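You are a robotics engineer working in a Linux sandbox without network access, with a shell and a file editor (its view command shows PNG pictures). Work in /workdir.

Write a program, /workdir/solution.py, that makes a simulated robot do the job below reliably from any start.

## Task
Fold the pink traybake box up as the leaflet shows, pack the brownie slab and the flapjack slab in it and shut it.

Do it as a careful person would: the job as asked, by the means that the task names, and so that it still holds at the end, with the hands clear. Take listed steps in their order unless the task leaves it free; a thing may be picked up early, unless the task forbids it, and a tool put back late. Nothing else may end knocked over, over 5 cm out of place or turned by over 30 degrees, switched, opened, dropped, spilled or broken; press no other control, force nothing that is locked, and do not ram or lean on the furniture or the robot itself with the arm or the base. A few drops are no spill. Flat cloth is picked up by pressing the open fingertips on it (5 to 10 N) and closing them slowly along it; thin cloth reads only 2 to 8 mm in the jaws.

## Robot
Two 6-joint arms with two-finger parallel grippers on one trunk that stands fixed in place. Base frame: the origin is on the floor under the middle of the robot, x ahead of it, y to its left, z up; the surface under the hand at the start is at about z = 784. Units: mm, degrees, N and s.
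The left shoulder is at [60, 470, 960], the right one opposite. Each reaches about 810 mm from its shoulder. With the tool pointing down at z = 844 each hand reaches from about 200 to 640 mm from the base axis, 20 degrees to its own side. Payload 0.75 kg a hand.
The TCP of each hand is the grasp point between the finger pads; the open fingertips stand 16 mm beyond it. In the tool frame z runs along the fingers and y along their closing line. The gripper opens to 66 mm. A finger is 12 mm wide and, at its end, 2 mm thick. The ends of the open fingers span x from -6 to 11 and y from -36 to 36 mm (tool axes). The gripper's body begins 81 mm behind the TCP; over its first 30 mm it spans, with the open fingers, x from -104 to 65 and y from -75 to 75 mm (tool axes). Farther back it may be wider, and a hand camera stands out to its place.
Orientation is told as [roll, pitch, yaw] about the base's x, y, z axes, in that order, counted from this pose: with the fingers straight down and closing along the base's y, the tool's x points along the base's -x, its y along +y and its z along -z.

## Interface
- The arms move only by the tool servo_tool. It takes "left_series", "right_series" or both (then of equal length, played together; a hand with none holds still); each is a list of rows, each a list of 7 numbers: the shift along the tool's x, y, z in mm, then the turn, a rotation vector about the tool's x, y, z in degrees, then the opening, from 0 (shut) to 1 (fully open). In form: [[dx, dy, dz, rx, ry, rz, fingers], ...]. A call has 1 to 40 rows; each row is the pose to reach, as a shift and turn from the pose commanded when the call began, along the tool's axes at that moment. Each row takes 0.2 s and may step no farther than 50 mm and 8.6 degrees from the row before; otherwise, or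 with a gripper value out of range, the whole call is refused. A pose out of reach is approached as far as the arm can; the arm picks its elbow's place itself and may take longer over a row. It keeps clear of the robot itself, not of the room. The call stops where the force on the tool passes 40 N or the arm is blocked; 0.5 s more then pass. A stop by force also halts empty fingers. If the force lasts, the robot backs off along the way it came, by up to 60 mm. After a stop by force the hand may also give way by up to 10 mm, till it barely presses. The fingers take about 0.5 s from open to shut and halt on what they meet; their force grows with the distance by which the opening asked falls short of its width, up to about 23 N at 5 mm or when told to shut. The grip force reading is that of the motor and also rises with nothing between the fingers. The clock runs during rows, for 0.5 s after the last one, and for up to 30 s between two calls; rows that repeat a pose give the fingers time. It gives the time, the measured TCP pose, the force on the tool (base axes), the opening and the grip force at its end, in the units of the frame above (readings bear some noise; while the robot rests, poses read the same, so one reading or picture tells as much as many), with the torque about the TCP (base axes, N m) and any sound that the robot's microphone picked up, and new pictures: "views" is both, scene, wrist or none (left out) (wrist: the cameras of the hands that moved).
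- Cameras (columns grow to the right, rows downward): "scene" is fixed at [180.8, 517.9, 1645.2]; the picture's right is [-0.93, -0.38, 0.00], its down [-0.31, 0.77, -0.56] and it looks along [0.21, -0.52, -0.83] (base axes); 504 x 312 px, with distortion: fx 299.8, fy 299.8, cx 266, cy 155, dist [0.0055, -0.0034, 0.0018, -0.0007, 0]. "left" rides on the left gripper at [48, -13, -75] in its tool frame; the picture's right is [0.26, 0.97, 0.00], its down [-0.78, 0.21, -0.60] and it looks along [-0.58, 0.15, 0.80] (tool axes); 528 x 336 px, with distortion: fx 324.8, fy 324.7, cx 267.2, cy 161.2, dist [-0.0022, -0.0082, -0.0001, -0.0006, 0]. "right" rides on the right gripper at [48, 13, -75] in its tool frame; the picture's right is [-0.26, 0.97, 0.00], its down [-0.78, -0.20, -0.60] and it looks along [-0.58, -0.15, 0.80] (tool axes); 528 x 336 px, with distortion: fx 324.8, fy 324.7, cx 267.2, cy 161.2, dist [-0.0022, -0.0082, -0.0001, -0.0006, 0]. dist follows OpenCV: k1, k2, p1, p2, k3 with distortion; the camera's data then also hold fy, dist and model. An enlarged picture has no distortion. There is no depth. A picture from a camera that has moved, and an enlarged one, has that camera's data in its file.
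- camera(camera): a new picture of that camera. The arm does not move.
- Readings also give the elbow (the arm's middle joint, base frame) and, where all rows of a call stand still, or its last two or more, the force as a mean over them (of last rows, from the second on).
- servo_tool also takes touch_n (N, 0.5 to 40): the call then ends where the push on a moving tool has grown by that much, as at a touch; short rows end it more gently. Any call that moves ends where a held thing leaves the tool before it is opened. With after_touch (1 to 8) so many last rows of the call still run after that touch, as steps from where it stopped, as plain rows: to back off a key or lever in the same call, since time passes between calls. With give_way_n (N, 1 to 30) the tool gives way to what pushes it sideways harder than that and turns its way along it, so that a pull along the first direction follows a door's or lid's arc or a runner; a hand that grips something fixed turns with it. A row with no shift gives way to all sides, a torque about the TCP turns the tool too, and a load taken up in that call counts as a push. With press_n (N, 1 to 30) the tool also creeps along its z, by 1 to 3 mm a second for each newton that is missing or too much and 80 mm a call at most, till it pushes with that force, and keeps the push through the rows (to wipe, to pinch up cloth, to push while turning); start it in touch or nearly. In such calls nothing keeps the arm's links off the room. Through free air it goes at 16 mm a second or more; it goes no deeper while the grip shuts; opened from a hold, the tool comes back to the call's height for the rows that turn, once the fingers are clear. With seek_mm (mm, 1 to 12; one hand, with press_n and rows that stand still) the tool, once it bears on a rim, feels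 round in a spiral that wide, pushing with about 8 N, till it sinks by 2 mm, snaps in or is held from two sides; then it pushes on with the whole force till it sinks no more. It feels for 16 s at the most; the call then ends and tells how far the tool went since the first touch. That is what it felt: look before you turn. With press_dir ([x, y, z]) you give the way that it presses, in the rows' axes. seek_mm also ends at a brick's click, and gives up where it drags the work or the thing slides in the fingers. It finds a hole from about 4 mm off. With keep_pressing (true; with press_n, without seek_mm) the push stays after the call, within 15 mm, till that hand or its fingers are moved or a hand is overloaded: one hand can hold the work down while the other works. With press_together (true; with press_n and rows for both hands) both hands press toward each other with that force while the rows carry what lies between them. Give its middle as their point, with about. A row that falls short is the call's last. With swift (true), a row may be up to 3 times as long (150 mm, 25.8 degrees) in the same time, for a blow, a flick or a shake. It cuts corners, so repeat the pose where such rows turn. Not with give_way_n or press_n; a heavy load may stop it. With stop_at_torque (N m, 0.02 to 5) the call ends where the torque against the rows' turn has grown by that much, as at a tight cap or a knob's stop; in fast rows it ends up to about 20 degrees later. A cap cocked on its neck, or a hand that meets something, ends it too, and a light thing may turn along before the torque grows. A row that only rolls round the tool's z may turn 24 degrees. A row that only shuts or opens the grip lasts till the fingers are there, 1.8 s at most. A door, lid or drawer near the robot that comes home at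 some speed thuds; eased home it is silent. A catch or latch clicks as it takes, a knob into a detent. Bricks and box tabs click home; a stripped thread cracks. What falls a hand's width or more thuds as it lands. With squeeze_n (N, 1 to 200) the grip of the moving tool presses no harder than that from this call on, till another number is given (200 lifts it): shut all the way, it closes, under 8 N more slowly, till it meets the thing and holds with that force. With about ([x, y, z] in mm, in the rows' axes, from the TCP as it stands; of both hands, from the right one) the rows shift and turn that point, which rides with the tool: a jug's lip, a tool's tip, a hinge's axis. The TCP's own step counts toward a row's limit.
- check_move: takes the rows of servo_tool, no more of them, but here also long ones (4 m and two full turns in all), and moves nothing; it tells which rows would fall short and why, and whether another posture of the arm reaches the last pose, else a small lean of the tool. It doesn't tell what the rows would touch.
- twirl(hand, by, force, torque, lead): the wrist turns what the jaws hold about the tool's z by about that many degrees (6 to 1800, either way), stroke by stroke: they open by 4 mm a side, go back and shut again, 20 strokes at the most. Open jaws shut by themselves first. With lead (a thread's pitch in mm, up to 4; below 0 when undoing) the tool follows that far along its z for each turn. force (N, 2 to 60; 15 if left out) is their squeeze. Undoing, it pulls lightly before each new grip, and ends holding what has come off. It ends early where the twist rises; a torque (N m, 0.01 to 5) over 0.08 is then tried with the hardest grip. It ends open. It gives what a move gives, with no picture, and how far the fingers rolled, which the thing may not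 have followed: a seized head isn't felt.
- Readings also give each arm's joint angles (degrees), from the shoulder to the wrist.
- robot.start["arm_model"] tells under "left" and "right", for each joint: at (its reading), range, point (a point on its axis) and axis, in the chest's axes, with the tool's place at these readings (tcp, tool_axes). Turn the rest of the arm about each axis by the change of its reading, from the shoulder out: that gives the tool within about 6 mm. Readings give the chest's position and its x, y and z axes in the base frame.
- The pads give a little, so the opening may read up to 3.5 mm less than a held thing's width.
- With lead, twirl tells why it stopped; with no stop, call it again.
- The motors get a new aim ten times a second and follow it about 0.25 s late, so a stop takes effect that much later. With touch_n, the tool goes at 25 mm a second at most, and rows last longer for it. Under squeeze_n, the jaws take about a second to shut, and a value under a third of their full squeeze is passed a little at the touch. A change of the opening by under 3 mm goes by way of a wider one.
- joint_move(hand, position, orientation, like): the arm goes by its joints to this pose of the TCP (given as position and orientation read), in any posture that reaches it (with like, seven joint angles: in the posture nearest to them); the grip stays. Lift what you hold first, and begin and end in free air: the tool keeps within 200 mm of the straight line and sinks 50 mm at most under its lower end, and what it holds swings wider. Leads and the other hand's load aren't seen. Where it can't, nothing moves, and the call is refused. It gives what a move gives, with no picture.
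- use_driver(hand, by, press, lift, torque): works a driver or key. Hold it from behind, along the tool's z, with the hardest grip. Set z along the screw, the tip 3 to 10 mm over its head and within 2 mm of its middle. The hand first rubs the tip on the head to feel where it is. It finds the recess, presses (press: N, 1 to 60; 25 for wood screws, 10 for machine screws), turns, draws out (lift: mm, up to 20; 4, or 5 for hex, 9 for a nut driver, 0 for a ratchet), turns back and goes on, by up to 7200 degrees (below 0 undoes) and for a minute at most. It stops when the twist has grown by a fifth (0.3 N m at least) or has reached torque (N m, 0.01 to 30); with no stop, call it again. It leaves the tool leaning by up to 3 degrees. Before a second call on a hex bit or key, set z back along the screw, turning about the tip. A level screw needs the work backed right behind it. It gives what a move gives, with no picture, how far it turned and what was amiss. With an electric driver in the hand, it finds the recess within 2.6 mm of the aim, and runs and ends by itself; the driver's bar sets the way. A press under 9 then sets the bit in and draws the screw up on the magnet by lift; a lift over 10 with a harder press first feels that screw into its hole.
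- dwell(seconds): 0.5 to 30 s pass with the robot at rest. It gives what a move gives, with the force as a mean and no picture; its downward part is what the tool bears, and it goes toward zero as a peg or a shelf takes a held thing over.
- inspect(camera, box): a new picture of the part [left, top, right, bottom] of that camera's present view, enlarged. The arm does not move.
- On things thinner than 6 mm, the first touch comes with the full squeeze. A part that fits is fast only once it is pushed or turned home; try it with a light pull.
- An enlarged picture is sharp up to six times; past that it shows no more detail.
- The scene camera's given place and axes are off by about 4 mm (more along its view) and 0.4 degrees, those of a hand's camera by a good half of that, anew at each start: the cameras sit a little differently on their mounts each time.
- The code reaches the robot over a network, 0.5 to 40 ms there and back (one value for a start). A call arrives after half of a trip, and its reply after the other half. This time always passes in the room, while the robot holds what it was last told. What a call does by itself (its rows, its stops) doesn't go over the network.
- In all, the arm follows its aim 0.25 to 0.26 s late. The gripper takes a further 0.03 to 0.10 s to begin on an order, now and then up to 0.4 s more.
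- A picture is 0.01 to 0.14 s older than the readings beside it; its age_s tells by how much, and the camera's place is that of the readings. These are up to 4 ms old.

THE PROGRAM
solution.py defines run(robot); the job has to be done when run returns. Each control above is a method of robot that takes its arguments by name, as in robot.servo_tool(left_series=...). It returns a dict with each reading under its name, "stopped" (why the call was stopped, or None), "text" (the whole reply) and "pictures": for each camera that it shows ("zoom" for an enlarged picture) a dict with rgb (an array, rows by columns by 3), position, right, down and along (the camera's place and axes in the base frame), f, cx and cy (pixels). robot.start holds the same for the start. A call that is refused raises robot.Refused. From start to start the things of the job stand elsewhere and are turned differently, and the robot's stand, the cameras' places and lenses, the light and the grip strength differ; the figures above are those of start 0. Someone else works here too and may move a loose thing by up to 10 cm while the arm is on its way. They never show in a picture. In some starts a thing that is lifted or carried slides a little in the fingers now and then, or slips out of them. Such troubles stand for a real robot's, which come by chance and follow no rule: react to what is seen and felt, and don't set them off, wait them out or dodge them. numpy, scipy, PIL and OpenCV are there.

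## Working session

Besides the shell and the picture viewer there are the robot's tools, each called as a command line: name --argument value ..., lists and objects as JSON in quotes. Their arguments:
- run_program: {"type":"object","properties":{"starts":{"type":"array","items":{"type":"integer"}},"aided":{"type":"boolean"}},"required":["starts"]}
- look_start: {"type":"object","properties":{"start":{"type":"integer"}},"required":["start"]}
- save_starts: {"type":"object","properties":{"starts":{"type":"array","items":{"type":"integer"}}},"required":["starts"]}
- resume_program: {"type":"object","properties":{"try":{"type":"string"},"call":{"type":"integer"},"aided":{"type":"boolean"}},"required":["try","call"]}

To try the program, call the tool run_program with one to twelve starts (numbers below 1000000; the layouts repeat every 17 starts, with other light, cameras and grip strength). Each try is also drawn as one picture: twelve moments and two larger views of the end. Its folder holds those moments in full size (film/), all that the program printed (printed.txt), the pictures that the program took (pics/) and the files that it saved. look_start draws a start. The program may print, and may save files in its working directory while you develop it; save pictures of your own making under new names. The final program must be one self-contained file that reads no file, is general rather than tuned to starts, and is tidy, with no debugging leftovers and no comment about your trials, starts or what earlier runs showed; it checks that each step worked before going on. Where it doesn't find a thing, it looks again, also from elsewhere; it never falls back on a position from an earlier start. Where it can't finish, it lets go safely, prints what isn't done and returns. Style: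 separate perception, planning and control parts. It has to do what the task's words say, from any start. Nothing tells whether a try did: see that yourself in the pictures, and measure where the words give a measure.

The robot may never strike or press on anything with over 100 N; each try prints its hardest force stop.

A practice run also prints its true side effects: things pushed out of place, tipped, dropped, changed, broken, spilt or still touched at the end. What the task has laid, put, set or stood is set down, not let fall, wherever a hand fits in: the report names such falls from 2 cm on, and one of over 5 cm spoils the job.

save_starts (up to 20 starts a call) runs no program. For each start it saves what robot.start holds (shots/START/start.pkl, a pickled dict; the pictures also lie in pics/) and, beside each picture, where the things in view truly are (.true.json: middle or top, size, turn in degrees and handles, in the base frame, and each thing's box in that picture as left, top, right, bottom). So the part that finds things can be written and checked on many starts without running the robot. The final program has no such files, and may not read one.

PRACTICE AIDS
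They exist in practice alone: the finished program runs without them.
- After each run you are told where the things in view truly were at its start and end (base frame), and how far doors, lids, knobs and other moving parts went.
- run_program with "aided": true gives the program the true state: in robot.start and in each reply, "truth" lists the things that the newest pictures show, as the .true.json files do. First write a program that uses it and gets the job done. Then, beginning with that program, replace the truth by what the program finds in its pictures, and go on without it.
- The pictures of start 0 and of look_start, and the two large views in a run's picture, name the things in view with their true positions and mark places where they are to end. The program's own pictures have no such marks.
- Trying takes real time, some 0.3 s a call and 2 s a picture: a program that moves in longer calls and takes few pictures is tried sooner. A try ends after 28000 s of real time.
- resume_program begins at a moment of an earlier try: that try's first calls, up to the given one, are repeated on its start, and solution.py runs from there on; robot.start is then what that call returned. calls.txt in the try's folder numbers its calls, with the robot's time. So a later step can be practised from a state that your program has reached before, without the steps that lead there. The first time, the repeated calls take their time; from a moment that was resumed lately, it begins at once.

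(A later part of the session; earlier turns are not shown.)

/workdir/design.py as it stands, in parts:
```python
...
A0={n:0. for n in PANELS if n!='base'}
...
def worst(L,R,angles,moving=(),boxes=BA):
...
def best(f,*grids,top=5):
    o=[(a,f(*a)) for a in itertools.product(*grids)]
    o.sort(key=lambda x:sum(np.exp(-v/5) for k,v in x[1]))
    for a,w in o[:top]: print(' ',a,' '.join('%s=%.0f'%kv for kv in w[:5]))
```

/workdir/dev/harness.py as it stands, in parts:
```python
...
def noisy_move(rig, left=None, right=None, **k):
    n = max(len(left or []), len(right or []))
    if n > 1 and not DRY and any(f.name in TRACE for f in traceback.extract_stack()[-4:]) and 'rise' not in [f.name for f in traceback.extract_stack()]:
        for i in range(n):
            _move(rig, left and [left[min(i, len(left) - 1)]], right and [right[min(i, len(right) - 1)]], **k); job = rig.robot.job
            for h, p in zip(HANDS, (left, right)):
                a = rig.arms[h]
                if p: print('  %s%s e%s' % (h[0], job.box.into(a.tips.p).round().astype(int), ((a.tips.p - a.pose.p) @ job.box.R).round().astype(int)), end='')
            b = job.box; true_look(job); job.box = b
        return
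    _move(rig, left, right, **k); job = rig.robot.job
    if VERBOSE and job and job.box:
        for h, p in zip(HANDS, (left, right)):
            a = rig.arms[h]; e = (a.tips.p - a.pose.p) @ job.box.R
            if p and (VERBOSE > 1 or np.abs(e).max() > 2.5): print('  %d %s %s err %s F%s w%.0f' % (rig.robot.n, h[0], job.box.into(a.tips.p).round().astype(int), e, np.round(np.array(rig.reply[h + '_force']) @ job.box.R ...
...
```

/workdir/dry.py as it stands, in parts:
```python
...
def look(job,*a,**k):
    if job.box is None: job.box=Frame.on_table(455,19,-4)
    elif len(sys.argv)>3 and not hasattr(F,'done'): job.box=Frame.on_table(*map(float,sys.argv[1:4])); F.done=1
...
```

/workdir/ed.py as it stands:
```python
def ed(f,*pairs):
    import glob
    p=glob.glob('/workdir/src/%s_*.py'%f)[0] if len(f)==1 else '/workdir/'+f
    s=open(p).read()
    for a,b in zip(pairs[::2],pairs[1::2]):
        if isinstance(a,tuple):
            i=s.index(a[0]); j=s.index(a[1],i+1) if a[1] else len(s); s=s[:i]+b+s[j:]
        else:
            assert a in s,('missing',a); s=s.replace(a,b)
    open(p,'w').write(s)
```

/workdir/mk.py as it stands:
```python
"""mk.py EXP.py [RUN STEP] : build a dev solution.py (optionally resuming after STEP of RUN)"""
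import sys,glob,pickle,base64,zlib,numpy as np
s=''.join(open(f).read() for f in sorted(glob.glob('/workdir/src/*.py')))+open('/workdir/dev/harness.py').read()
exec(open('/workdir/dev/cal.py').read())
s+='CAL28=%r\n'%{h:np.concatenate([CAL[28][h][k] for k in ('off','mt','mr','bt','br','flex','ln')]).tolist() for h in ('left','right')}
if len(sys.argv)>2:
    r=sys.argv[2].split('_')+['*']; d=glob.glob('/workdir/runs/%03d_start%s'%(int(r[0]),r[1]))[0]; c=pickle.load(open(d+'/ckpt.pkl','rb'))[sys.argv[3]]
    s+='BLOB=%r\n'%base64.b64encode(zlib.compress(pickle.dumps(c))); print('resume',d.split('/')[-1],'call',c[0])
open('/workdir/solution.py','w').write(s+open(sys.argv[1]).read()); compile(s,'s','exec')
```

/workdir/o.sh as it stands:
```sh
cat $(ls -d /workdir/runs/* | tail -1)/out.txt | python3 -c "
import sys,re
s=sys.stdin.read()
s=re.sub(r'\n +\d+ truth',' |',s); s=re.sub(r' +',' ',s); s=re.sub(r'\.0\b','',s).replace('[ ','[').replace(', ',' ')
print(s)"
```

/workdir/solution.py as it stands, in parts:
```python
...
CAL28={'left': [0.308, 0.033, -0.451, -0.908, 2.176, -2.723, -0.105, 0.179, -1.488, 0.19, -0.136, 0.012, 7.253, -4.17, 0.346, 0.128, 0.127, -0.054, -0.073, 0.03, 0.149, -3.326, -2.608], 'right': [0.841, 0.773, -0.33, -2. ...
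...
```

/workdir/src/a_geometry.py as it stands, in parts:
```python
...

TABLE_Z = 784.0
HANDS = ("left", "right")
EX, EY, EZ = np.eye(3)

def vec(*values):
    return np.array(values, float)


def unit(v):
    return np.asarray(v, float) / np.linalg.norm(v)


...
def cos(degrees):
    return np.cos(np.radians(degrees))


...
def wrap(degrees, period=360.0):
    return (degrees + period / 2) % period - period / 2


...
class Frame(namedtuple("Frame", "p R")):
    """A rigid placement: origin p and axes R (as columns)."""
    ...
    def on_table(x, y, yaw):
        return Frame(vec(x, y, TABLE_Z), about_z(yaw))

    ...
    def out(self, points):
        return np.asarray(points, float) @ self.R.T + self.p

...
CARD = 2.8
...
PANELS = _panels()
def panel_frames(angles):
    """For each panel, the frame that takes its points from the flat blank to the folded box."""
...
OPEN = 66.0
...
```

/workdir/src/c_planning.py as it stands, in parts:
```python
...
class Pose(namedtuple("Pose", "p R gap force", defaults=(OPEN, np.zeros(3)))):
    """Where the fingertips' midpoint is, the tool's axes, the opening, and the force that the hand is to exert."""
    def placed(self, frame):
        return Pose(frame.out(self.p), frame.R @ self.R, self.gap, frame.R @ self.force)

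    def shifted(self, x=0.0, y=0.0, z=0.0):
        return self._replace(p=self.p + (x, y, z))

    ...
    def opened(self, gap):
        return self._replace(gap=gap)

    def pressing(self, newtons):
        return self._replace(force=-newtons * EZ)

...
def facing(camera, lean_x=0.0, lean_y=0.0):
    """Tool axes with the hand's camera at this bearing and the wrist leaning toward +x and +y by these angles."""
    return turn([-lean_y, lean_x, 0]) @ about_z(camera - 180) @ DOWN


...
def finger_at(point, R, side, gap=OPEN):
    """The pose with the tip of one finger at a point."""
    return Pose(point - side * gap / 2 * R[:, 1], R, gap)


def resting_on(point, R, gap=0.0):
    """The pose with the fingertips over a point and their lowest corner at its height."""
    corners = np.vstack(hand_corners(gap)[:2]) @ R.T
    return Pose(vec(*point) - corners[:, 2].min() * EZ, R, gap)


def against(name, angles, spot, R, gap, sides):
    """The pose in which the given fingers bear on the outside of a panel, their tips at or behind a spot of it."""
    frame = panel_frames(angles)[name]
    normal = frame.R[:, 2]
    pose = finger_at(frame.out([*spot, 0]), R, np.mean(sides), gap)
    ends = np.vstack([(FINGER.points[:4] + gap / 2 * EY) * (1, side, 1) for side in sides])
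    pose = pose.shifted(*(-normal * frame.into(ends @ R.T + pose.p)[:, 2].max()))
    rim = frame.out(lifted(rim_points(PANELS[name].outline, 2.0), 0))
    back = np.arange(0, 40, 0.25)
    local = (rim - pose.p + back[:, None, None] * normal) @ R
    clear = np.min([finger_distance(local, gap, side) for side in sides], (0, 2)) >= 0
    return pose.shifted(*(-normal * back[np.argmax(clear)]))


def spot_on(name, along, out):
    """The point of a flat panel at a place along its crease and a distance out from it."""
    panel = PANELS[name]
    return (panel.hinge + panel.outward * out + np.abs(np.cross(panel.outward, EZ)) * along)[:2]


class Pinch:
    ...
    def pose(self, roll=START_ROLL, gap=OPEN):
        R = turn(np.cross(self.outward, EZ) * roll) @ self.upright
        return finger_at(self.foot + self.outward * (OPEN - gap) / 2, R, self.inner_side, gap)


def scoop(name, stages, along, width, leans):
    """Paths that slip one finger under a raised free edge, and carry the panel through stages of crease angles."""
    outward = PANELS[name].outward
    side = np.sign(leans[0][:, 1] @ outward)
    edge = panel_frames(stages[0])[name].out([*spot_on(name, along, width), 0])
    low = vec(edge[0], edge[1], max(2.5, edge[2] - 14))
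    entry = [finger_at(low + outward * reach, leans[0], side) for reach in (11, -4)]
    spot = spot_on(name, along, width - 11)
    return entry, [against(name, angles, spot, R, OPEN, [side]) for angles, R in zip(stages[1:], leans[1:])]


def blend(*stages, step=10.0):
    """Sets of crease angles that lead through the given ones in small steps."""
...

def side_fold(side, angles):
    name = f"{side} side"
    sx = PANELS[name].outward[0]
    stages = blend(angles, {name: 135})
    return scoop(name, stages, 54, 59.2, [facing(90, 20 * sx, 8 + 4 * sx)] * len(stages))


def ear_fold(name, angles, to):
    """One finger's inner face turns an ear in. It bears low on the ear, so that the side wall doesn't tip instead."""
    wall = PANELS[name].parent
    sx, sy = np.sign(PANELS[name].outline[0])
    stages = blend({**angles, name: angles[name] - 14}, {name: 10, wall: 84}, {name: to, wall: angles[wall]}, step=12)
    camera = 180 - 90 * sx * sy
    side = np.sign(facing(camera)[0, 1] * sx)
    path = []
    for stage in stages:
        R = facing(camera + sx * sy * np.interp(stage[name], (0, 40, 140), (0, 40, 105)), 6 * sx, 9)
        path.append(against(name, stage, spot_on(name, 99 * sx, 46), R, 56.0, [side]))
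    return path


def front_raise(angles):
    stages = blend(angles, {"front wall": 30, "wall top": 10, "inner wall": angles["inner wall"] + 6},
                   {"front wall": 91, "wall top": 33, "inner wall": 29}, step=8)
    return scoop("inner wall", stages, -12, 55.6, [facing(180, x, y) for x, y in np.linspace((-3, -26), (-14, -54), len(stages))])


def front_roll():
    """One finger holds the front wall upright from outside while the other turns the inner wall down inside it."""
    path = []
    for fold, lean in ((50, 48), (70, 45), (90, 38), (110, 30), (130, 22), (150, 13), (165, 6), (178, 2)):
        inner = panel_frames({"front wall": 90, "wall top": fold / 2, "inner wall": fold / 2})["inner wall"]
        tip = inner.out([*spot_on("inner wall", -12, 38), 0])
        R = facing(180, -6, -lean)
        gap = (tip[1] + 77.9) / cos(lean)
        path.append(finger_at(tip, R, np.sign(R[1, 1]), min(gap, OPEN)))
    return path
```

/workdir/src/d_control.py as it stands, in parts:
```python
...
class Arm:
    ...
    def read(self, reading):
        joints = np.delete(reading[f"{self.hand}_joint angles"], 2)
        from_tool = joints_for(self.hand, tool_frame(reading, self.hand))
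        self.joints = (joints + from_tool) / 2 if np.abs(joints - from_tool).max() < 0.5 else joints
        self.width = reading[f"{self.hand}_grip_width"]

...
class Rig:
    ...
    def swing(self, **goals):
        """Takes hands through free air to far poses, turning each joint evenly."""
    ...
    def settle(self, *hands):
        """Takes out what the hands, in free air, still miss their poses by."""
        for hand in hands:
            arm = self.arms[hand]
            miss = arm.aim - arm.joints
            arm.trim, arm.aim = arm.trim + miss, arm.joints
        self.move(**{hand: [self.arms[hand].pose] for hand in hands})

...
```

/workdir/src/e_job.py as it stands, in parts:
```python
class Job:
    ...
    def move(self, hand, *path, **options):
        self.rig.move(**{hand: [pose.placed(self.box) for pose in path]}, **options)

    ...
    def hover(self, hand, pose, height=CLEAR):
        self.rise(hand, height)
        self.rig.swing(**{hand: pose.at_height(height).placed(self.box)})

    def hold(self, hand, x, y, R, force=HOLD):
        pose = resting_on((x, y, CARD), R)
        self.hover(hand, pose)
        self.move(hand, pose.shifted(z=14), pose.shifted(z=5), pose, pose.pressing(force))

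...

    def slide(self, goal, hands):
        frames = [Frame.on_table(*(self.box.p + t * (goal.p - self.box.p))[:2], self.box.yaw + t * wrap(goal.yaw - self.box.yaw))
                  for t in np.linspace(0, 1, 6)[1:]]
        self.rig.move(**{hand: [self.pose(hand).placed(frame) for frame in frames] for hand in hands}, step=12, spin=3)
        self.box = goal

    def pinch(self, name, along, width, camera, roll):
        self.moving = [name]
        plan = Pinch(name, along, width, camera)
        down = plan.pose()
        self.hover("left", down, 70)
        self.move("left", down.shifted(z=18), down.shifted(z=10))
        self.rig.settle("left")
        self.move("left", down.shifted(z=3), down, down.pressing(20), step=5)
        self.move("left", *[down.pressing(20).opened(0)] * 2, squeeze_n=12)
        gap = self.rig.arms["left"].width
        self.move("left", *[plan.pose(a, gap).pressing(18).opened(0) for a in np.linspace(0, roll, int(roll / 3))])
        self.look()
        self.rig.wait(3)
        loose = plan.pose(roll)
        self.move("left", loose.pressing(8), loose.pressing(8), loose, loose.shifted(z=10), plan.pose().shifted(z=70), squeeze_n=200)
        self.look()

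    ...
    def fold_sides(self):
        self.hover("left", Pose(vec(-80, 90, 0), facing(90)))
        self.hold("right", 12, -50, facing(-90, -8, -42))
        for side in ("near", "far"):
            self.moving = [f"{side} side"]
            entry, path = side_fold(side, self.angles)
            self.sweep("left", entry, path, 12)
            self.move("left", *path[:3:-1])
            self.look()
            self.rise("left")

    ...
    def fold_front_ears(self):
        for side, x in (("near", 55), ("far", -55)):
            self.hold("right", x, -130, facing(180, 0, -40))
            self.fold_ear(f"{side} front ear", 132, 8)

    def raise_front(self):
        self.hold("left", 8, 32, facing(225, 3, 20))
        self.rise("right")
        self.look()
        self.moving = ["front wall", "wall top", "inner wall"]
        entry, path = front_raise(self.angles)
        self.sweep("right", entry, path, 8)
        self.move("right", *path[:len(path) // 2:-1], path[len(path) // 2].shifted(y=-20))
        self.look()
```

```bash
cd /workdir
cat > /tmp/e.py <<'EOF'
exec(open('/workdir/ed.py').read())
ed('e',('    def slide(','    def pinch'),'''    def slide(self, goal, hands):
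        """Drags the box over the table by the hands that press on it."""
        frames = [Frame.on_table(*(self.box.p + t * (goal.p - self.box.p))[:2], self.box.yaw + t * wrap(goal.yaw - self.box.yaw))
                  for t in np.linspace(0, 1, 6)]
        paths = {}
        for hand in hands:
            path = [self.pose(hand).placed(frame) for frame in frames]
            drag = TABLE_FRICTION * -path[0].force[2] * unit(path[-1].p - path[0].p)
            paths[hand] = [pose._replace(force=pose.force + drag) for pose in path] + path[-1:]
        self.rig.move(**paths, step=12, spin=3)
        self.box = goal

''','''        self.move("right", *path[:len(path) // 2:-1], path[len(path) // 2].shifted(y=-20))
        self.look()
''','''        self.move("right", *path[:len(path) // 2:-1], path[len(path) // 2].shifted(y=-20))
        self.look()

    def bring_over(self):
        goal = Frame.on_table(395, 70, 0)
        self.rig.swing(right=Pose(vec(-12, -190, 130), facing(180, -6, -25)).placed(goal))
        self.move("left", self.pose("left").pressing(10))
        self.slide(goal, ["left"])
        self.move("left", self.pose("left").pressing(self.HOLD))
        self.look()

    def roll_front(self):
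        path = front_roll(self.angles)
        self.move("right", path[0].shifted(y=-25))
        self.rig.settle("right")
        self.move("right", *path, step=10)
        self.move("right", path[-1].opened(0), path[-1].opened(0))
        self.look()
        self.move("right", path[-1].opened(30), path[-1].opened(30).shifted(z=70))
        self.look()
''')
ed('a','TABLE_Z = 784.0\n','TABLE_Z = 784.0\nTABLE_FRICTION = 0.35\n')
ed('c',('def front_roll',None),'''def front_roll(angles):
    """One finger turns the inner wall over and down; the other comes down outside the front wall and keeps it upright."""
    def spot(stage):
        return panel_frames(stage)["inner wall"].out([*spot_on("inner wall", -8, 38), 0])

    R = facing(180, -6, -36)
    path = [finger_at(spot(stage), R, 1, 50.0)
            for stage in blend(angles, {"front wall": 92, "wall top": 12, "inner wall": 22}, step=13)]
    for fold, wall, lean in ((52, 95, 36), (70, 95, 36), (90, 94, 33), (110, 92, 28), (130, 91, 21), (150, 90, 13),
                             (165, 90, 6), (178, 90, 2)):
        tip = spot({"front wall": wall, "wall top": fold / 2, "inner wall": fold / 2})
        room = np.interp(fold, (110, 150), (6, 0))
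        path.append(finger_at(tip, facing(180, -6, -lean), 1, min((tip[1] + 77.9 + room) / cos(lean), OPEN)))
    return path
''')
EOF
python3 /tmp/e.py; cat > dev/x1.py <<'EOF'
Job.look=true_look; CALS=CAL28; VERBOSE=0
TRACE=['roll_front']
STEPS=['bring_over','roll_front']
EOF
python3 mk.py dev/x1.py 24 raise_front && python3 dry.py; python3 -c "
exec(open('design.py').read()); print(facing(180))
for p in front_roll({**A0,'front wall':55,'wall top':6,'inner wall':13}): print(p.p,p.gap)"
```

```text
resume 024_start28 call 223
== bring_over call 223 t 403
   bring_over:755/slide:676 l:NBE=-0
== roll_front call 223 t 8
   roll_front:763 hands=-0
   roll_front:764 hands=-0
   roll_front:766 hands=-0
== end call 223 t 20
[[-1.  0.  0.]
 [ 0.  1.  0.]
 [ 0.  0. -1.]]
[  -7.2 -145.8   77.3] 50.0
[  -7.2 -121.8   86. ] 50.0
[ -7.2 -96.5  88.2] 50.0
[ -7.2 -71.8  84.1] 50.0
[ -7.1 -60.3  70.9] 58.35681373127041
[ -7.  -57.2  57.4] 65.91823658817842
[ -7.  -56.5  45.9] 65.26423934134276
[ -7.3 -58.4  37.7] 57.76879997271942
[ -7.6 -60.2  31.5] 44.272937171903486
[ -7.8 -63.8  26.8] 29.02113353916055
[ -7.9 -68.2  24. ] 19.53540641454197
[ -8.  -72.4  22.5] 11.030996914373555
```

```bash
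cd /workdir && cat > /tmp/d.py <<'EOF'
exec(open('/workdir/design.py').read())
A={**A0,'near side':76,'far side':76,'inner wall':8,**{n:85 for n in A0 if 'ear' in n}}
mv=['front wall','wall top','inner wall','near front ear','far front ear']
R=front_roll({**A,'front wall':55,'wall top':6,'inner wall':13})[3:]+front_raise(A)[1][-3:]
print(worst([],R[:-3],A,mv,[(395,70,0),(410,85,0)])[:4])
def f(x,y,c,lx,ly):
    return [w for w in worst([resting_on((x,y,CARD),facing(c,lx,ly))],R,A,mv,[(395,70,0),(385,215,0)]) if w[0][0]!='r']
best(f,(0,),(20,32,44),(90,225,270),(-8,0),(15,22,30),top=8)
EOF
python3 /tmp/d.py
```

```text
[('r.reach', np.float64(21.25250633991527)), ('r.q4', np.float64(31.51589890344192)), ('r.palmz', np.float64(58.98079228093398)), ('r:NS', np.float64(81.39853531071373))]
  (0, 20, 225, 0, 30) hands=1 l:NBE=13 l:FBE=27 l.palmz=31 l.q4=37
  (0, 32, 225, 0, 30) l:NBE=1 l:FBE=10 hands=13 l.palmz=31 l.q4=37
  (0, 44, 225, 0, 22) l:NBE=0 hands=10 l:FBE=12 l.q4=40 l.palmz=44
  (0, 44, 225, 0, 15) hands=-2 l:NBE=10 l:FBE=23 l.q4=41 l:NS=53
  (0, 32, 225, 0, 22) hands=-2 l:NBE=14 l:FBE=24 l.q4=39 l.palmz=44
  (0, 44, 270, 0, 22) l:NBE=-3 hands=10 l:FBE=10 l.q4=39 l:NS=44
  (0, 44, 270, 0, 30) l:NBE=-3 l:FBE=10 hands=25 l.palmz=36 l.q4=37
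  (0, 32, 225, -8, 15) hands=-4 l:NBE=12 l.q4=25 l:NS=26 l.palmz=48
```

```bash
cd /workdir && cat > /tmp/e.py <<'EOF'
exec(open('/workdir/ed.py').read())
ed('e','self.hold("left", 8, 32, facing(225, 3, 20))','self.hold("left", 2, 35, facing(225, 1, 28))')
EOF
python3 /tmp/e.py; cat > dev/x1.py <<'EOF'
Job.look=true_look; CALS=CAL28; VERBOSE=0
TRACE=['roll_front']
def t(job): job.hold("left", 2, 35, facing(225, 1, 28))
STEPS=[t,'bring_over','roll_front']
EOF
python3 mk.py dev/x1.py 24 raise_front && python3 dry.py
```

```text
resume 024_start28 call 223
== t call 223 t 403
== bring_over call 223 t 6
   bring_over:755/slide:676 l:NBE=-12 l:FBE=-5
== roll_front call 223 t 15
== end call 223 t 26
```

resume_program --try "024_start28" --call 223 --aided true

```text
start 28: the program ran to its end; ended at 445 s after 46 calls; force stops 0; side effects: bake box is still touched; bake box inner is still touched; picture: runs/025_start28/film.png
truly, at the start (base frame, mm): pink traybake box middle [455.0, 19.0, 785.0], turned -4.0 degrees; brownie slab middle [311.0, -239.0, 793.0], turned 87.0 degrees; pink traybake box inside top [455.0, 21.0, 787.0], turned -4.0 degrees; flapjack slab middle [487.0, -265.0, 793.0], turned -16.0 degrees; pink traybake box left side middle [344.0, 28.0, 785.0], turned to -0.0 degrees (shut 90.0, open 0.0); pink traybake box left back ear middle [352.0, 130.0, 785.0], turned to 0.0 degrees (shut 90.0, open 0.0); pink traybake box left front ear middle [336.0, -75.0, 785.0], turned to -0.0 degrees (shut 90.0, open 0.0); pink traybake box back wall middle [463.0, 125.0, 785.0], turned to -0.0 degrees (shut 90.0, open 0.0); pink traybake box front wall middle [447.0, -87.0, 785.0], turned to -0.0 degrees (shut 90.0, open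 0.0); pink traybake box left lid wing middle [372.0, 237.0, 785.0], turned to 0.0 degrees (shut 90.0, open 0.0); pink traybake box wall top middle [444.0, -120.0, 785.0], turned to -0.0 degrees (shut 90.0, open 0.0); pink traybake box lid middle [471.0, 226.0, 785.0], turned to 0.0 degrees (shut 90.0, open 0.0); pink traybake box right side middle [566.0, 10.0, 785.0], turned to -0.0 degrees (shut 90.0, open 0.0); pink traybake box inner wall middle [442.0, -152.0, 785.0], turned to 0.0 degrees (shut 90.0, open 0.0); pink traybake box right back ear middle [574.0, 113.0, 785.0], turned to 0.0 degrees (shut 90.0, open 0.0); pink traybake box right front ear middle [558.0, -92.0, 785.0], turned to -0.0 degrees (shut 90.0, open 0.0)
truly, at the end (base frame, mm): pink traybake box middle [398.0, 77.0, 785.0], turned 0.0 degrees; brownie slab middle [311.0, -239.0, 793.0], turned 87.0 degrees; pink traybake box inside top [398.0, 78.0, 787.0], turned 0.0 degrees; flapjack slab middle [487.0, -265.0, 793.0], turned -16.0 degrees; pink traybake box inner wall middle [397.0, 7.0, 866.0], turned to 29.6 degrees (shut 90.0, open 0.0); pink traybake box wall top middle [397.0, -17.0, 845.0], turned to 38.2 degrees (shut 90.0, open 0.0); pink traybake box back wall middle [398.0, 183.0, 785.0], turned to 0.1 degrees (shut 90.0, open 0.0); pink traybake box left back ear middle [327.0, 154.0, 825.0], turned to 82.1 degrees (shut 90.0, open 0.0); pink traybake box right back ear middle [468.0, 154.0, 825.0], turned to 81.4 degrees (shut 90.0, open 0.0); pink traybake box front wall middle [397.0, -9.0, 813.0], turned to 72.0 degrees (shut 90.0, open 0.0); pink traybake box left front ear middle [326.0, 4.0, 825.0], turned to 90.6 degrees (shut 90.0, open 0.0); pink traybake box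 right front ear middle [467.0, 3.0, 825.0], turned to 89.1 degrees (shut 90.0, open 0.0); pink traybake box left side middle [301.0, 77.0, 811.0], turned to 59.6 degrees (shut 90.0, open 0.0); pink traybake box right side middle [493.0, 76.0, 811.0], turned to 61.3 degrees (shut 90.0, open 0.0); pink traybake box lid middle [399.0, 284.0, 785.0], turned to -0.1 degrees (shut 90.0, open 0.0); pink traybake box left lid wing middle [299.0, 288.0, 785.0], turned to 0.5 degrees (shut 90.0, open 0.0)
truly, parts that move: pink traybake box left side turns from 90 (shut) to 0 (open) degrees: -0 at the start, -0 to 82 on the way, 59.6 at the end; pink traybake box left back ear turns from 90 (shut) to 0 (open) degrees: 0 at the start, 0 to 140.5 on the way, 82.1 at the end; pink traybake box left front ear turns from 90 (shut) to 0 (open) degrees: -0 at the start, -0 to 164.9 on the way, 90.6 at the end; pink traybake box back wall turns from 90 (shut) to 0 (open) degrees: -0 at the start, -0 to 0.1 on the way, 0.1 at the end; pink traybake box front wall turns from 90 (shut) to 0 (open) degrees: -0 at the start, -0.3 to 110.7 on the way, 72 at the end; pink traybake box left lid wing turns from 90 (shut) to 0 (open) degrees: 0 at the start, 0 to 0.6 on the way, 0.5 at the end; pink traybake box wall top turns from 90 (shut) to 0 (open) degrees: -0 at the start, -0.7 to 75.5 on the way, 38.2 at the end; pink traybake box lid turns from 90 (shut) to 0 (open) degrees: 0 at the start, -0.1 to 0 on the way, -0.1 at the end
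```

```bash
cd /workdir && ./o.sh; python3 lv.py last -c4 -s0.7
```

```text
== t call 223 t 403
== bring_over call 226 t 410
 231 look (397.5 76.6 -0.3) FR=50 NFE=83 FFE=76
== roll_front call 231 t 418
 r[-8 -155 73] e[-1 -2 0] 235 look (397.5 76.7 -0.3) FR=52
 r[-7 -135 80] e[0 0 -2] 237 look (397.5 76.6 -0.3) FR=63
 r[-8 -115 87] e[-1 -1 0] 239 look (397.6 76.6 -0.3) FR=75 FFE=83
 r[-6 -94 87] e[1 -1 -1] 241 look (397.5 76.7 -0.3) FR=86 WT=7 IW=13 NFE=88 FFE=88
 r[-6 -74 84] e[2 -2 0] 243 look (397.6 76.5 -0.3) FR=94 WT=10 IW=17 NFE=101 FFE=101
 r[-6 -60 74] e[2 1 3] 245 look (397.5 76.5 -0.3) FR=98 WT=17 IW=27 NFE=111 FFE=111
 r[-5 -54 65] e[2 3 7] 247 look (397.5 76.5 -0.3) WT=20 IW=35 NFE=117 FFE=116
 r[-5 -50 59] e[2 6 13] 249 look (397.5 76.6 -0.3) IW=44 NS=69 NFE=122 FS=69 FFE=122
 r[-5 -49 59] e[2 10 22] 251 look (397.5 76.7 -0.3) IW=47 NFE=125 FFE=125
 r[-5 -47 62] e[3 13 31] 253 look (397.4 76.6 -0.4) WT=19 IW=53 NFE=127 FFE=128
 r[-4 -50 64] e[4 14 37] 255 look (397.5 76.7 -0.3) WT=17 IW=57 NS=69 NFE=133 FFE=132
 r[-3 -51 65] e[5 17 41] 257 look (397.5 76.5 -0.3) FR=102 WT=19 IW=56 NS=71 NFE=138 FFE=139
 r[-3 -54 65] e[5 19 43] 259 look (397.5 76.7 -0.3) WT=21 IW=54 NS=70 NFE=141 FFE=141
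 r[-3 -55 65] e[5 17 42] 261 look (397.6 76.6 -0.3) FR=104 WT=28 IW=42 NS=68 FS=68 FFE=142
 r[-3 -55 65] e[5 17 42] 263 look (397.6 76.7 -0.2) IW=40 NS=66 NFE=140 FS=66 FFE=140
 264 look (397.6 76.7 -0.2) 
 r[-3 -59 52] e[5 13 30] 266 look (397.5 76.6 -0.2) FR=111 WT=76 IW=32 NS=61 NFE=165 FS=61 FFE=165
 r[-6 -73 95] e[2 -1 3] 268 look (397.5 76.7 -0.3) FR=72 WT=38 IW=30 NS=60 NFE=91 FFE=89
 269 look (397.5 76.7 -0.3) 
== end call 269 t 445

20
```

View /workdir/pics/m.png

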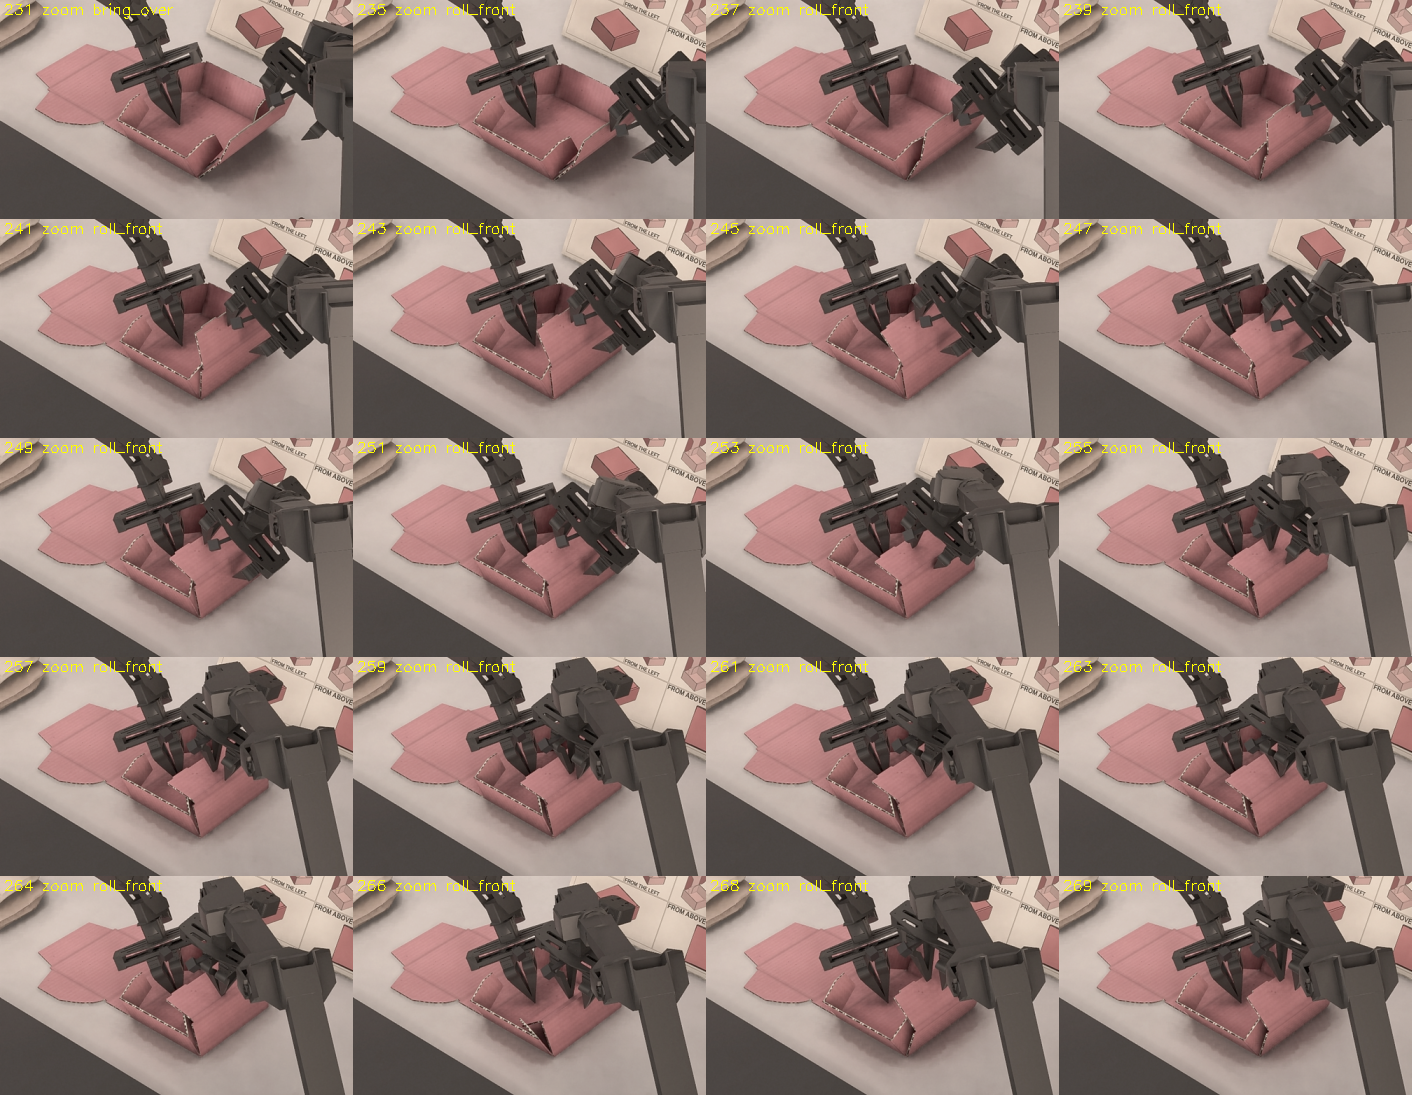

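```bash
cd /workdir && cat > /tmp/e.py <<'EOF'
exec(open('/workdir/ed.py').read())
ed('c',('def side_fold(','def ear_fold'),'''def side_fold(side, angles, to):
    name = f"{side} side"
    sx = PANELS[name].outward[0]
    stages = blend(angles, {name: to})
    return scoop(name, stages, 54, 59.2, [facing(90, 20 * sx, 8 + 4 * sx)] * len(stages), 4.0)


''','def against(name, angles, spot, R, gap, sides):','def against(name, angles, spot, R, gap, sides, push=0.0):',
'''    return pose.shifted(*(-normal * back[np.argmax(clear)]))''','''    return pose.shifted(*(-normal * back[np.argmax(clear)]))._replace(force=push * normal)''',
'def scoop(name, stages, along, width, leans):','def scoop(name, stages, along, width, leans, push):',
'OPEN, [side]) for angles','OPEN, [side], push) for angles',
'len(stages))])','len(stages))], 2.0)',
'{name: 10, wall: 84}, {name: to, wall: angles[wall]}','{name: 10, wall: 85}, {name: to, wall: 89}',
'R, 56.0, [side])','R, 56.0, [side], 1.5 * (stage[name] > 0))')
ed('e','''        self.hold("right", 12, -50, facing(-90, -8, -42))
        for side in ("near", "far"):
''','''        self.hold("right", 0, -50, facing(-90, -4, -42))
        for side in ("near", "far"):
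''','side_fold(side, self.angles)','side_fold(side, self.angles, 152)','*path[:3:-1]','*path[:5:-1]')
EOF
python3 /tmp/e.py; cat > dev/x1.py <<'EOF'
Job.look=true_look; CALS=CAL28; VERBOSE=0
TRACE=['sweep']
STEPS=['fold_sides','fold_back_ears','fold_front_ears']
EOF
python3 mk.py dev/x1.py 22 start_creases && python3 dry.py
```

```text
resume 022_start28 call 46
== fold_sides call 46 t 122
   hover:639/rise:636 l.elbow=27
   fold_sides:716/sweep:705 l.platform=18
   fold_sides:716/sweep:706 hands=3
   fold_sides:717 hands=3 l:NBE=3
   fold_sides:716/sweep:703 l.leaflet=-14
   sweep:704/settle:609 l.leaflet=-14
   fold_sides:716/sweep:705 l.leaflet=-18 l:FBE=4
   fold_sides:717 l:FBE=1
== fold_back_ears call 46 t 71
   fold_back_ears:734/fold_ear:725 l:FS=-4
   fold_back_ears:734/fold_ear:728 l:FS=-4
   fold_back_ears:734/fold_ear:725 l:NS=-5
   fold_back_ears:734/fold_ear:728 l:NS=-5
== fold_front_ears call 46 t 118
   hover:639/rise:636 r:NFE=-1
   fold_front_ears:738/hold:645 r.palmz=21
   fold_front_ears:739/fold_ear:725 hands=10 l:NS=-1
   fold_front_ears:739/fold_ear:728 l:NS=-1
   hover:639/rise:636 r.palmz=21 hands=-3
   hover:640/swing:593 hands=-3
   fold_front_ears:738/hold:645 hands=-3 r.palmz=21
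   hover:640/swing:593 hands=10
   fold_front_ears:739/fold_ear:725 l:FS=0
   fold_front_ears:739/fold_ear:728 l:FS=0
== end call 46 t 185
```

```bash
cd /workdir && cat > /tmp/e.py <<'EOF'
exec(open('/workdir/ed.py').read())
ed('c','(0, 40, 105)','(0, 40, 96)')
ed('e','''            self.hold("right", x, -130''','''            self.hover("left", Pose(vec(0, 40, 0), facing(180, 0, 10)), 100)
            self.hold("right", x, -130''')
EOF
python3 /tmp/e.py; python3 mk.py dev/x1.py 22 start_creases && python3 dry.py | tail -12
```

```text
resume 022_start28 call 46
   fold_sides:716/sweep:705 l.leaflet=-18 l:FBE=4
   fold_sides:717 l:FBE=1
== fold_back_ears call 46 t 71
== fold_front_ears call 46 t 112
   hover:639/rise:636 r:NFE=-1
   fold_front_ears:739/hold:645 r.palmz=21
   fold_front_ears:740/fold_ear:725 hands=10
   fold_front_ears:740/fold_ear:728 hands=13
   fold_ear:730/rise:636 hands=13
   hover:639/rise:636 r.palmz=21
   fold_front_ears:739/hold:645 r.palmz=21
== end call 46 t 179
```

resume_program --try "022_start28" --call 46 --aided true

```text
start 28: the program ran to its end; ended at 370 s after 186 calls; force stops 0; side effects: bake box front is still touched; picture: runs/026_start28/film.png
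truly, at the start (base frame, mm): pink traybake box middle [455.0, 19.0, 785.0], turned -4.0 degrees; brownie slab middle [311.0, -239.0, 793.0], turned 87.0 degrees; pink traybake box inside top [455.0, 21.0, 787.0], turned -4.0 degrees; flapjack slab middle [487.0, -265.0, 793.0], turned -16.0 degrees; pink traybake box left side middle [344.0, 28.0, 785.0], turned to -0.0 degrees (shut 90.0, open 0.0); pink traybake box left back ear middle [352.0, 130.0, 785.0], turned to 0.0 degrees (shut 90.0, open 0.0); pink traybake box left front ear middle [336.0, -75.0, 785.0], turned to -0.0 degrees (shut 90.0, open 0.0); pink traybake box back wall middle [463.0, 125.0, 785.0], turned to -0.0 degrees (shut 90.0, open 0.0); pink traybake box front wall middle [447.0, -87.0, 785.0], turned to -0.0 degrees (shut 90.0, open 0.0); pink traybake box left lid wing middle [372.0, 237.0, 785.0], turned to 0.0 degrees (shut 90.0, open 0.0); pink traybake box wall top middle [444.0, -120.0, 785.0], turned to -0.0 degrees (shut 90.0, open 0.0); pink traybake box lid middle [471.0, 226.0, 785.0], turned to 0.0 degrees (shut 90.0, open 0.0); pink traybake box right side middle [566.0, 10.0, 785.0], turned to -0.0 degrees (shut 90.0, open 0.0); pink traybake box inner wall middle [442.0, -152.0, 785.0], turned to 0.0 degrees (shut 90.0, open 0.0); pink traybake box right back ear middle [574.0, 113.0, 785.0], turned to 0.0 degrees (shut 90.0, open 0.0); pink traybake box right front ear middle [558.0, -92.0, 785.0], turned to -0.0 degrees (shut 90.0, open 0.0)
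truly, at the end (base frame, mm): pink traybake box middle [411.0, 177.0, 785.0], turned 2.0 degrees; brownie slab middle [311.0, -239.0, 793.0], turned 87.0 degrees; pink traybake box inside top [411.0, 179.0, 787.0], turned 2.0 degrees; flapjack slab middle [487.0, -265.0, 793.0], turned -16.0 degrees; pink traybake box wall top middle [416.0, 38.0, 785.0], turned to 0.8 degrees (shut 90.0, open 0.0); pink traybake box inner wall middle [417.0, 6.0, 790.0], turned to 8.3 degrees (shut 90.0, open 0.0); pink traybake box left front ear middle [358.0, 96.0, 818.0], turned to 78.7 degrees (shut 90.0, open 0.0); pink traybake box front wall middle [415.0, 71.0, 785.0], turned to -0.1 degrees (shut 90.0, open 0.0); pink traybake box right front ear middle [474.0, 101.0, 820.0], turned to 79.0 degrees (shut 90.0, open 0.0); pink traybake box right side middle [499.0, 180.0, 814.0], turned to 77.4 degrees (shut 90.0, open 0.0); pink traybake box left side middle [326.0, 174.0, 815.0], turned to 83.1 degrees (shut 90.0, open 0.0); pink traybake box right back ear middle [468.0, 258.0, 820.0], turned to 79.3 degrees (shut 90.0, open 0.0); pink traybake box left back ear middle [352.0, 254.0, 818.0], turned to 78.7 degrees (shut 90.0, open 0.0); pink traybake box back wall middle [408.0, 284.0, 785.0], turned to 0.0 degrees (shut 90.0, open 0.0); box leaflet middle [721.0, 53.0, 916.0], turned -90.0 degrees; pink traybake box lid middle [404.0, 384.0, 785.0], turned to -0.0 degrees (shut 90.0, open 0.0)
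truly, parts that move: pink traybake box left side turns from 90 (shut) to 0 (open) degrees: -0 at the start, -0 to 145.1 on the way, 83.1 at the end; pink traybake box left back ear turns from 90 (shut) to 0 (open) degrees: 0 at the start, -24.2 to 133.4 on the way, 78.7 at the end; pink traybake box left front ear turns from 90 (shut) to 0 (open) degrees: -0 at the start, -24.3 to 133.2 on the way, 78.7 at the end; pink traybake box back wall turns from 90 (shut) to 0 (open) degrees: -0 at the start, -0.2 to 0.1 on the way, 0 at the end; pink traybake box front wall turns from 90 (shut) to 0 (open) degrees: -0 at the start, -0.2 to 0.4 on the way, -0.1 at the end; pink traybake box left lid wing turns from 90 (shut) to 0 (open) degrees: 0 at the start, 0 to 0.7 on the way, 0.5 at the end; pink traybake box wall top turns from 90 (shut) to 0 (open) degrees: -0 at the start, -0.8 to 0.8 on the way, 0.8 at the end; pink traybake box lid turns from 90 (shut) to 0 (open) degrees: 0 at the start, -0.1 to 0 on the way, -0 at the end
```

```bash
cd /workdir && ./o.sh | cut -c1-110
```

```text
== fold_sides call 46 t 122
 l[-88 82 108] e[0 0 -2] 55 look (411.8 177.4 1.4) 
 l[-96 75 109] e[0 -1 -1] 57 look (411.8 177.3 1.4) 
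 l[-103 68 109] e[1 0 -1] 59 look (411.8 177.2 1.3) 
 l[-112 61 108] e[0 -1 -2] 61 look (411.7 177.2 1.4) 
 l[-120 53 107] e[0 -2 -3] 63 look (411.7 177.2 1.4) 
 l[-121 55 36] e[-1 1 1] 65 look (411.7 177.2 1.4) 
 l[-121 56 23] e[-1 2 -1] 67 look (411.7 177.2 1.4) 
 l[-120 54 14] e[0 0 0] 70 look (411.7 177.2 1.4) 
 l[-106 51 14] e[-1 -3 0] 72 look (411.7 177.2 1.4) 
 l[-99 52 27] e[-3 -2 0] 74 look (413.3 176.6 0.8) NS=24
 l[-95 52 35] e[-2 -2 0] 76 look (413.4 176.6 0.7) NS=33
 l[-94 52 37] e[0 -2 1] 78 look (413.5 176.6 0.7) NS=35
 l[-87 52 45] e[0 -2 0] 80 look (413.7 176.4 0.7) NS=45
 l[-78 52 52] e[1 -2 1] 82 look (413.7 176.4 0.7) NS=57
 l[-70 52 57] e[1 -3 0] 84 look (413.8 176.4 0.6) NS=66
 l[-62 51 59] e[1 -3 0] 86 look (413.9 176.4 0.6) NS=74
 l[-55 52 61] e[1 -3 0] 88 look (413.9 176.5 0.6) NS=83
 l[-48 52 61] e[0 -3 0] 90 look (413.8 176.4 0.6) NS=92
 l[-40 51 61] e[0 -3 1] 92 look (413.7 176.4 0.5) NS=101
 l[-31 51 58] e[1 -3 1] 94 look (413.8 176.4 0.5) NS=112
 l[-24 52 55] e[1 -2 1] 96 look (414 176.4 0.5) NS=121
 l[-18 52 50] e[1 -2 1] 98 look (413.9 176.3 0.5) NS=131
 l[-13 52 46] e[0 -2 2] 100 look (413.8 176.3 0.5) NS=138 NFE=-6 NBE=-6
 l[-10 52 42] e[-1 -2 5] 102 look (414 176.4 0.5) NS=144 NFE=-21 NBE=-21
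 103 look (414 176.3 0.5) 
 106 look (414.1 176.1 0.4) NS=86 NFE=-11 NBE=-11
 l[-51 54 110] e[0 0 0] 109 look (414.1 176.1 0.4) 
 l[-38 54 111] e[0 -1 1] 111 look (414.1 176.1 0.4) 
 l[-25 54 110] e[0 0 0] 113 look (414.1 176.1 0.4) 
 l[-11 55 110] e[1 0 0] 115 look (414.1 176.1 0.4) 
 l[2 56 111] e[0 1 1] 117 look (414.1 176.1 0.4) 
 l[15 55 110] e[1 1 0] 119 look (414.1 176.1 0.4) 
 l[29 55 110] e[1 1 0] 121 look (414.1 176.1 0.4) 
 l[41 56 111] e[0 1 1] 123 look (414.1 176.1 0.4) 
 l[55 56 111] e[1 1 1] 125 look (414.1 176.1 0.4) 
 l[67 55 111] e[0 0 1] 127 look (414.1 176.1 0.3) 
 l[81 55 110] e[1 0 0] 129 look (414.1 176.1 0.3) 
 l[93 56 111] e[0 1 1] 131 look (414.1 176.1 0.3) 
 l[107 55 110] e[1 0 0] 133 look (414.1 176.1 0.3) 
 l[121 56 109] e[2 1 -1] 135 look (414.1 176.1 0.3) 
 l[120 54 37] e[0 -1 1] 137 look (414.1 176.1 0.3) 
 l[120 54 24] e[1 -1 0] 139 look (414.1 176.1 0.3) 
 l[119 55 16] e[-1 0 3] 142 look (414.1 176.1 0.3) 
 l[104 57 14] e[-1 1 0] 144 look (414.1 176.1 0.3) 
 l[94 56 34] e[-2 1 4] 146 look (414.1 176.1 0.3) FS=33
 l[95 56 34] e[-1 1 2] 148 look (414.2 176.1 0.3) 
 l[90 56 40] e[0 1 -1] 150 look (413.8 176.1 0.6) FS=40
 l[81 58 48] e[-2 3 -1] 152 look (412.8 176.5 1.1) FS=50
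 l[72 58 54] e[-2 3 0] 154 look (412.6 176.6 1.2) FS=61
 l[62 58 59] e[-4 3 0] 156 look (412.5 176.5 1.3) FS=72
 l[56 58 60] e[-2 3 0] 158 look (412.4 176.5 1.3) FS=80
 l[48 58 60] e[-2 3 -1] 160 look (412.4 176.5 1.3) FS=90
 l[39 58 59] e[-3 3 -1] 162 look (412.4 176.6 1.3) FS=101
 l[30 58 56] e[-4 2 -2] 164 look (412.4 176.4 1.3) FS=113
 l[22 58 51] e[-4 3 -3] 166 look (412.4 176.5 1.4) FS=124
 l[16 58 47] e[-3 2 -3] 168 look (412.4 176.5 1.4) FS=134
 l[15 58 45] e[1 2 0] 170 look (412.3 176.4 1.4) FS=137 FFE=-4 FBE=-4
 l[13 58 42] e[4 2 5] 172 look (412.3 176.5 1.4) FS=140 FFE=-11 FBE=-11
 173 look (412.3 176.5 1.4) 
 176 look (411.9 176.7 1.7) FS=91 FFE=-1 FBE=-1
== fold_back_ears call 177 t 245
 182 look (411.8 176.5 1.7) FS=82 FBE=134
 185 look (411.8 176.6 1.7) FS=78 FBE=80
 194 look (411.8 176.6 1.7) NS=85 NBE=133
 197 look (411.8 176.5 1.7) NS=82 NBE=79
== fold_front_ears call 198 t 294
 212 look (412 177 1.7) WT=1 NS=90 NFE=132
 215 look (412 176.8 1.7) NS=83 NFE=79
 228 look (411.3 177 2) FS=88 FFE=136
 231 look (411.2 177.2 2) FS=77 FFE=79
== end call 232 t 370
```

```bash
cd /workdir && cat > /tmp/e.py <<'EOF'
exec(open('/workdir/ed.py').read())
ed('c',('def front_raise',None),'''def front_raise(angles):
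    stages = blend(angles, {"front wall": 24, "wall top": 9, "inner wall": angles["inner wall"] + 12},
                   {"front wall": 88, "wall top": 12, "inner wall": 24}, step=8)
    return scoop("inner wall", stages, -12, 55.6, [facing(180, x, y) for x, y in np.linspace((-3, -26), (-14, -50), len(stages))], 2.0)


def front_roll(angles):
    """One finger turns the inner wall over and down; the other comes down outside the front wall and keeps it upright."""
    def spot(stage):
        frame = panel_frames(stage)["inner wall"]
        return frame.out([*spot_on("inner wall", -8, 42), 0]), frame.R[:, 2]

    R = facing(180, -6, -36)
    path = [finger_at(spot(stage)[0], R, 1, 50.0)
            for stage in blend(angles, {"front wall": 82, "wall top": 12, "inner wall": 22}, step=13)]
    for fold, wall, lean in ((52, 83, 36), (70, 83, 36), (90, 83, 33), (110, 85, 28), (130, 88, 21), (150, 90, 13),
                             (165, 90, 6), (178, 90, 2)):
        tip, inward = spot({"front wall": wall, "wall top": fold / 2, "inner wall": fold / 2})
        pose = finger_at(tip, facing(180, -6, -lean), 1, min((tip[1] + 77.9 + 40 * cos(wall)) / cos(lean), OPEN))
        path.append(pose.pressing(-5 * inward[2]))
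    return path
''')
ed('e','self.angles, 152','self.angles, 144')
ed('dev/harness.py',"'rise' not in [f.name for f in traceback.extract_stack()]","not {'rise', 'swing'} & {f.name for f in traceback.extract_stack()}")
EOF
python3 /tmp/e.py; cat > dev/x1.py <<'EOF'
Job.look=true_look; CALS=CAL28; VERBOSE=0
TRACE=['roll_front']
STEPS=['raise_front','bring_over','roll_front']
EOF
python3 mk.py dev/x1.py 26 fold_front_ears && python3 dry.py
```

```text
resume 026_start28 call 232
== raise_front call 232 t 370
   raise_front:745/rise:637 r.palmz=21 r:IW=5
== bring_over call 232 t 32
   bring_over:757/slide:677 l:NBE=-7 l:FBE=-2 l:NS=4
== roll_front call 232 t 40
   roll_front:765 r:NFE=-3
   roll_front:766 r:NFE=-3
   roll_front:768 r:NFE=4
== end call 232 t 52
```

resume_program --try "026_start28" --call 232 --aided true

```text
start 28: the program ran to its end; ended at 443 s after 54 calls; force stops 0; side effects: bake box is still touched; bake box inner is still touched; picture: runs/027_start28/film.png
truly, at the start (base frame, mm): pink traybake box middle [455.0, 19.0, 785.0], turned -4.0 degrees; brownie slab middle [311.0, -239.0, 793.0], turned 87.0 degrees; pink traybake box inside top [455.0, 21.0, 787.0], turned -4.0 degrees; flapjack slab middle [487.0, -265.0, 793.0], turned -16.0 degrees; pink traybake box left side middle [344.0, 28.0, 785.0], turned to -0.0 degrees (shut 90.0, open 0.0); pink traybake box left back ear middle [352.0, 130.0, 785.0], turned to 0.0 degrees (shut 90.0, open 0.0); pink traybake box left front ear middle [336.0, -75.0, 785.0], turned to -0.0 degrees (shut 90.0, open 0.0); pink traybake box back wall middle [463.0, 125.0, 785.0], turned to -0.0 degrees (shut 90.0, open 0.0); pink traybake box front wall middle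 [447.0, -87.0, 785.0], turned to -0.0 degrees (shut 90.0, open 0.0); pink traybake box left lid wing middle [372.0, 237.0, 785.0], turned to 0.0 degrees (shut 90.0, open 0.0); pink traybake box wall top middle [444.0, -120.0, 785.0], turned to -0.0 degrees (shut 90.0, open 0.0); pink traybake box lid middle [471.0, 226.0, 785.0], turned to 0.0 degrees (shut 90.0, open 0.0); pink traybake box right side middle [566.0, 10.0, 785.0], turned to -0.0 degrees (shut 90.0, open 0.0); pink traybake box inner wall middle [442.0, -152.0, 785.0], turned to 0.0 degrees (shut 90.0, open 0.0); pink traybake box right back ear middle [574.0, 113.0, 785.0], turned to 0.0 degrees (shut 90.0, open 0.0); pink traybake box right front ear middle [558.0, -92.0, 785.0], turned to -0.0 degrees (shut 90.0, open 0.0)
truly, at the end (base frame, mm): pink traybake box middle [400.0, 79.0, 785.0], turned 0.0 degrees; brownie slab middle [311.0, -239.0, 793.0], turned 87.0 degrees; pink traybake box inside top [400.0, 81.0, 787.0], turned 0.0 degrees; flapjack slab middle [487.0, -265.0, 793.0], turned -16.0 degrees; pink traybake box inner wall middle [400.0, 28.0, 846.0], turned to 84.8 degrees (shut 90.0, open 0.0); pink traybake box wall top middle [400.0, -2.0, 847.0], turned to 18.9 degrees (shut 90.0, open 0.0); pink traybake box front wall middle [400.0, 0.0, 815.0], turned to 85.2 degrees (shut 90.0, open 0.0); pink traybake box back wall middle [399.0, 185.0, 785.0], turned to 0.2 degrees (shut 90.0, open 0.0); pink traybake box right back ear middle [455.0, 158.0, 817.0], turned to 78.6 degrees (shut 90.0, open 0.0); pink traybake box left back ear middle [344.0, 158.0, 817.0], turned to 78.0 degrees (shut 90.0, open 0.0); pink traybake box left front ear middle [345.0, 5.0, 817.0], turned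 to 88.9 degrees (shut 90.0, open 0.0); pink traybake box right front ear middle [455.0, 5.0, 817.0], turned to 88.9 degrees (shut 90.0, open 0.0); pink traybake box right side middle [484.0, 79.0, 815.0], turned to 84.4 degrees (shut 90.0, open 0.0); pink traybake box left side middle [315.0, 79.0, 815.0], turned to 84.5 degrees (shut 90.0, open 0.0); pink traybake box lid middle [399.0, 286.0, 785.0], turned to -0.2 degrees (shut 90.0, open 0.0); pink traybake box right lid wing middle [498.0, 290.0, 785.0], turned to 0.1 degrees (shut 90.0, open 0.0)
truly, parts that move: pink traybake box left side turns from 90 (shut) to 0 (open) degrees: -0 at the start, -0 to 145.1 on the way, 84.5 at the end; pink traybake box left back ear turns from 90 (shut) to 0 (open) degrees: 0 at the start, -24.2 to 133.4 on the way, 78 at the end; pink traybake box left front ear turns from 90 (shut) to 0 (open) degrees: -0 at the start, -24.3 to 133.2 on the way, 88.9 at the end; pink traybake box back wall turns from 90 (shut) to 0 (open) degrees: -0 at the start, -0.2 to 0.2 on the way, 0.2 at the end; pink traybake box front wall turns from 90 (shut) to 0 (open) degrees: -0 at the start, -0.2 to 92.6 on the way, 85.2 at the end; pink traybake box left lid wing turns from 90 (shut) to 0 (open) degrees: 0 at the start, 0 to 0.7 on the way, 0.5 at the end; pink traybake box wall top turns from 90 (shut) to 0 (open) degrees: -0 at the start, -0.8 to 27.8 on the way, 18.9 at the end; pink traybake box lid turns from 90 (shut) to 0 (open) degrees: 0 at the start, -0.2 to 0 on the way, -0.2 at the end
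```

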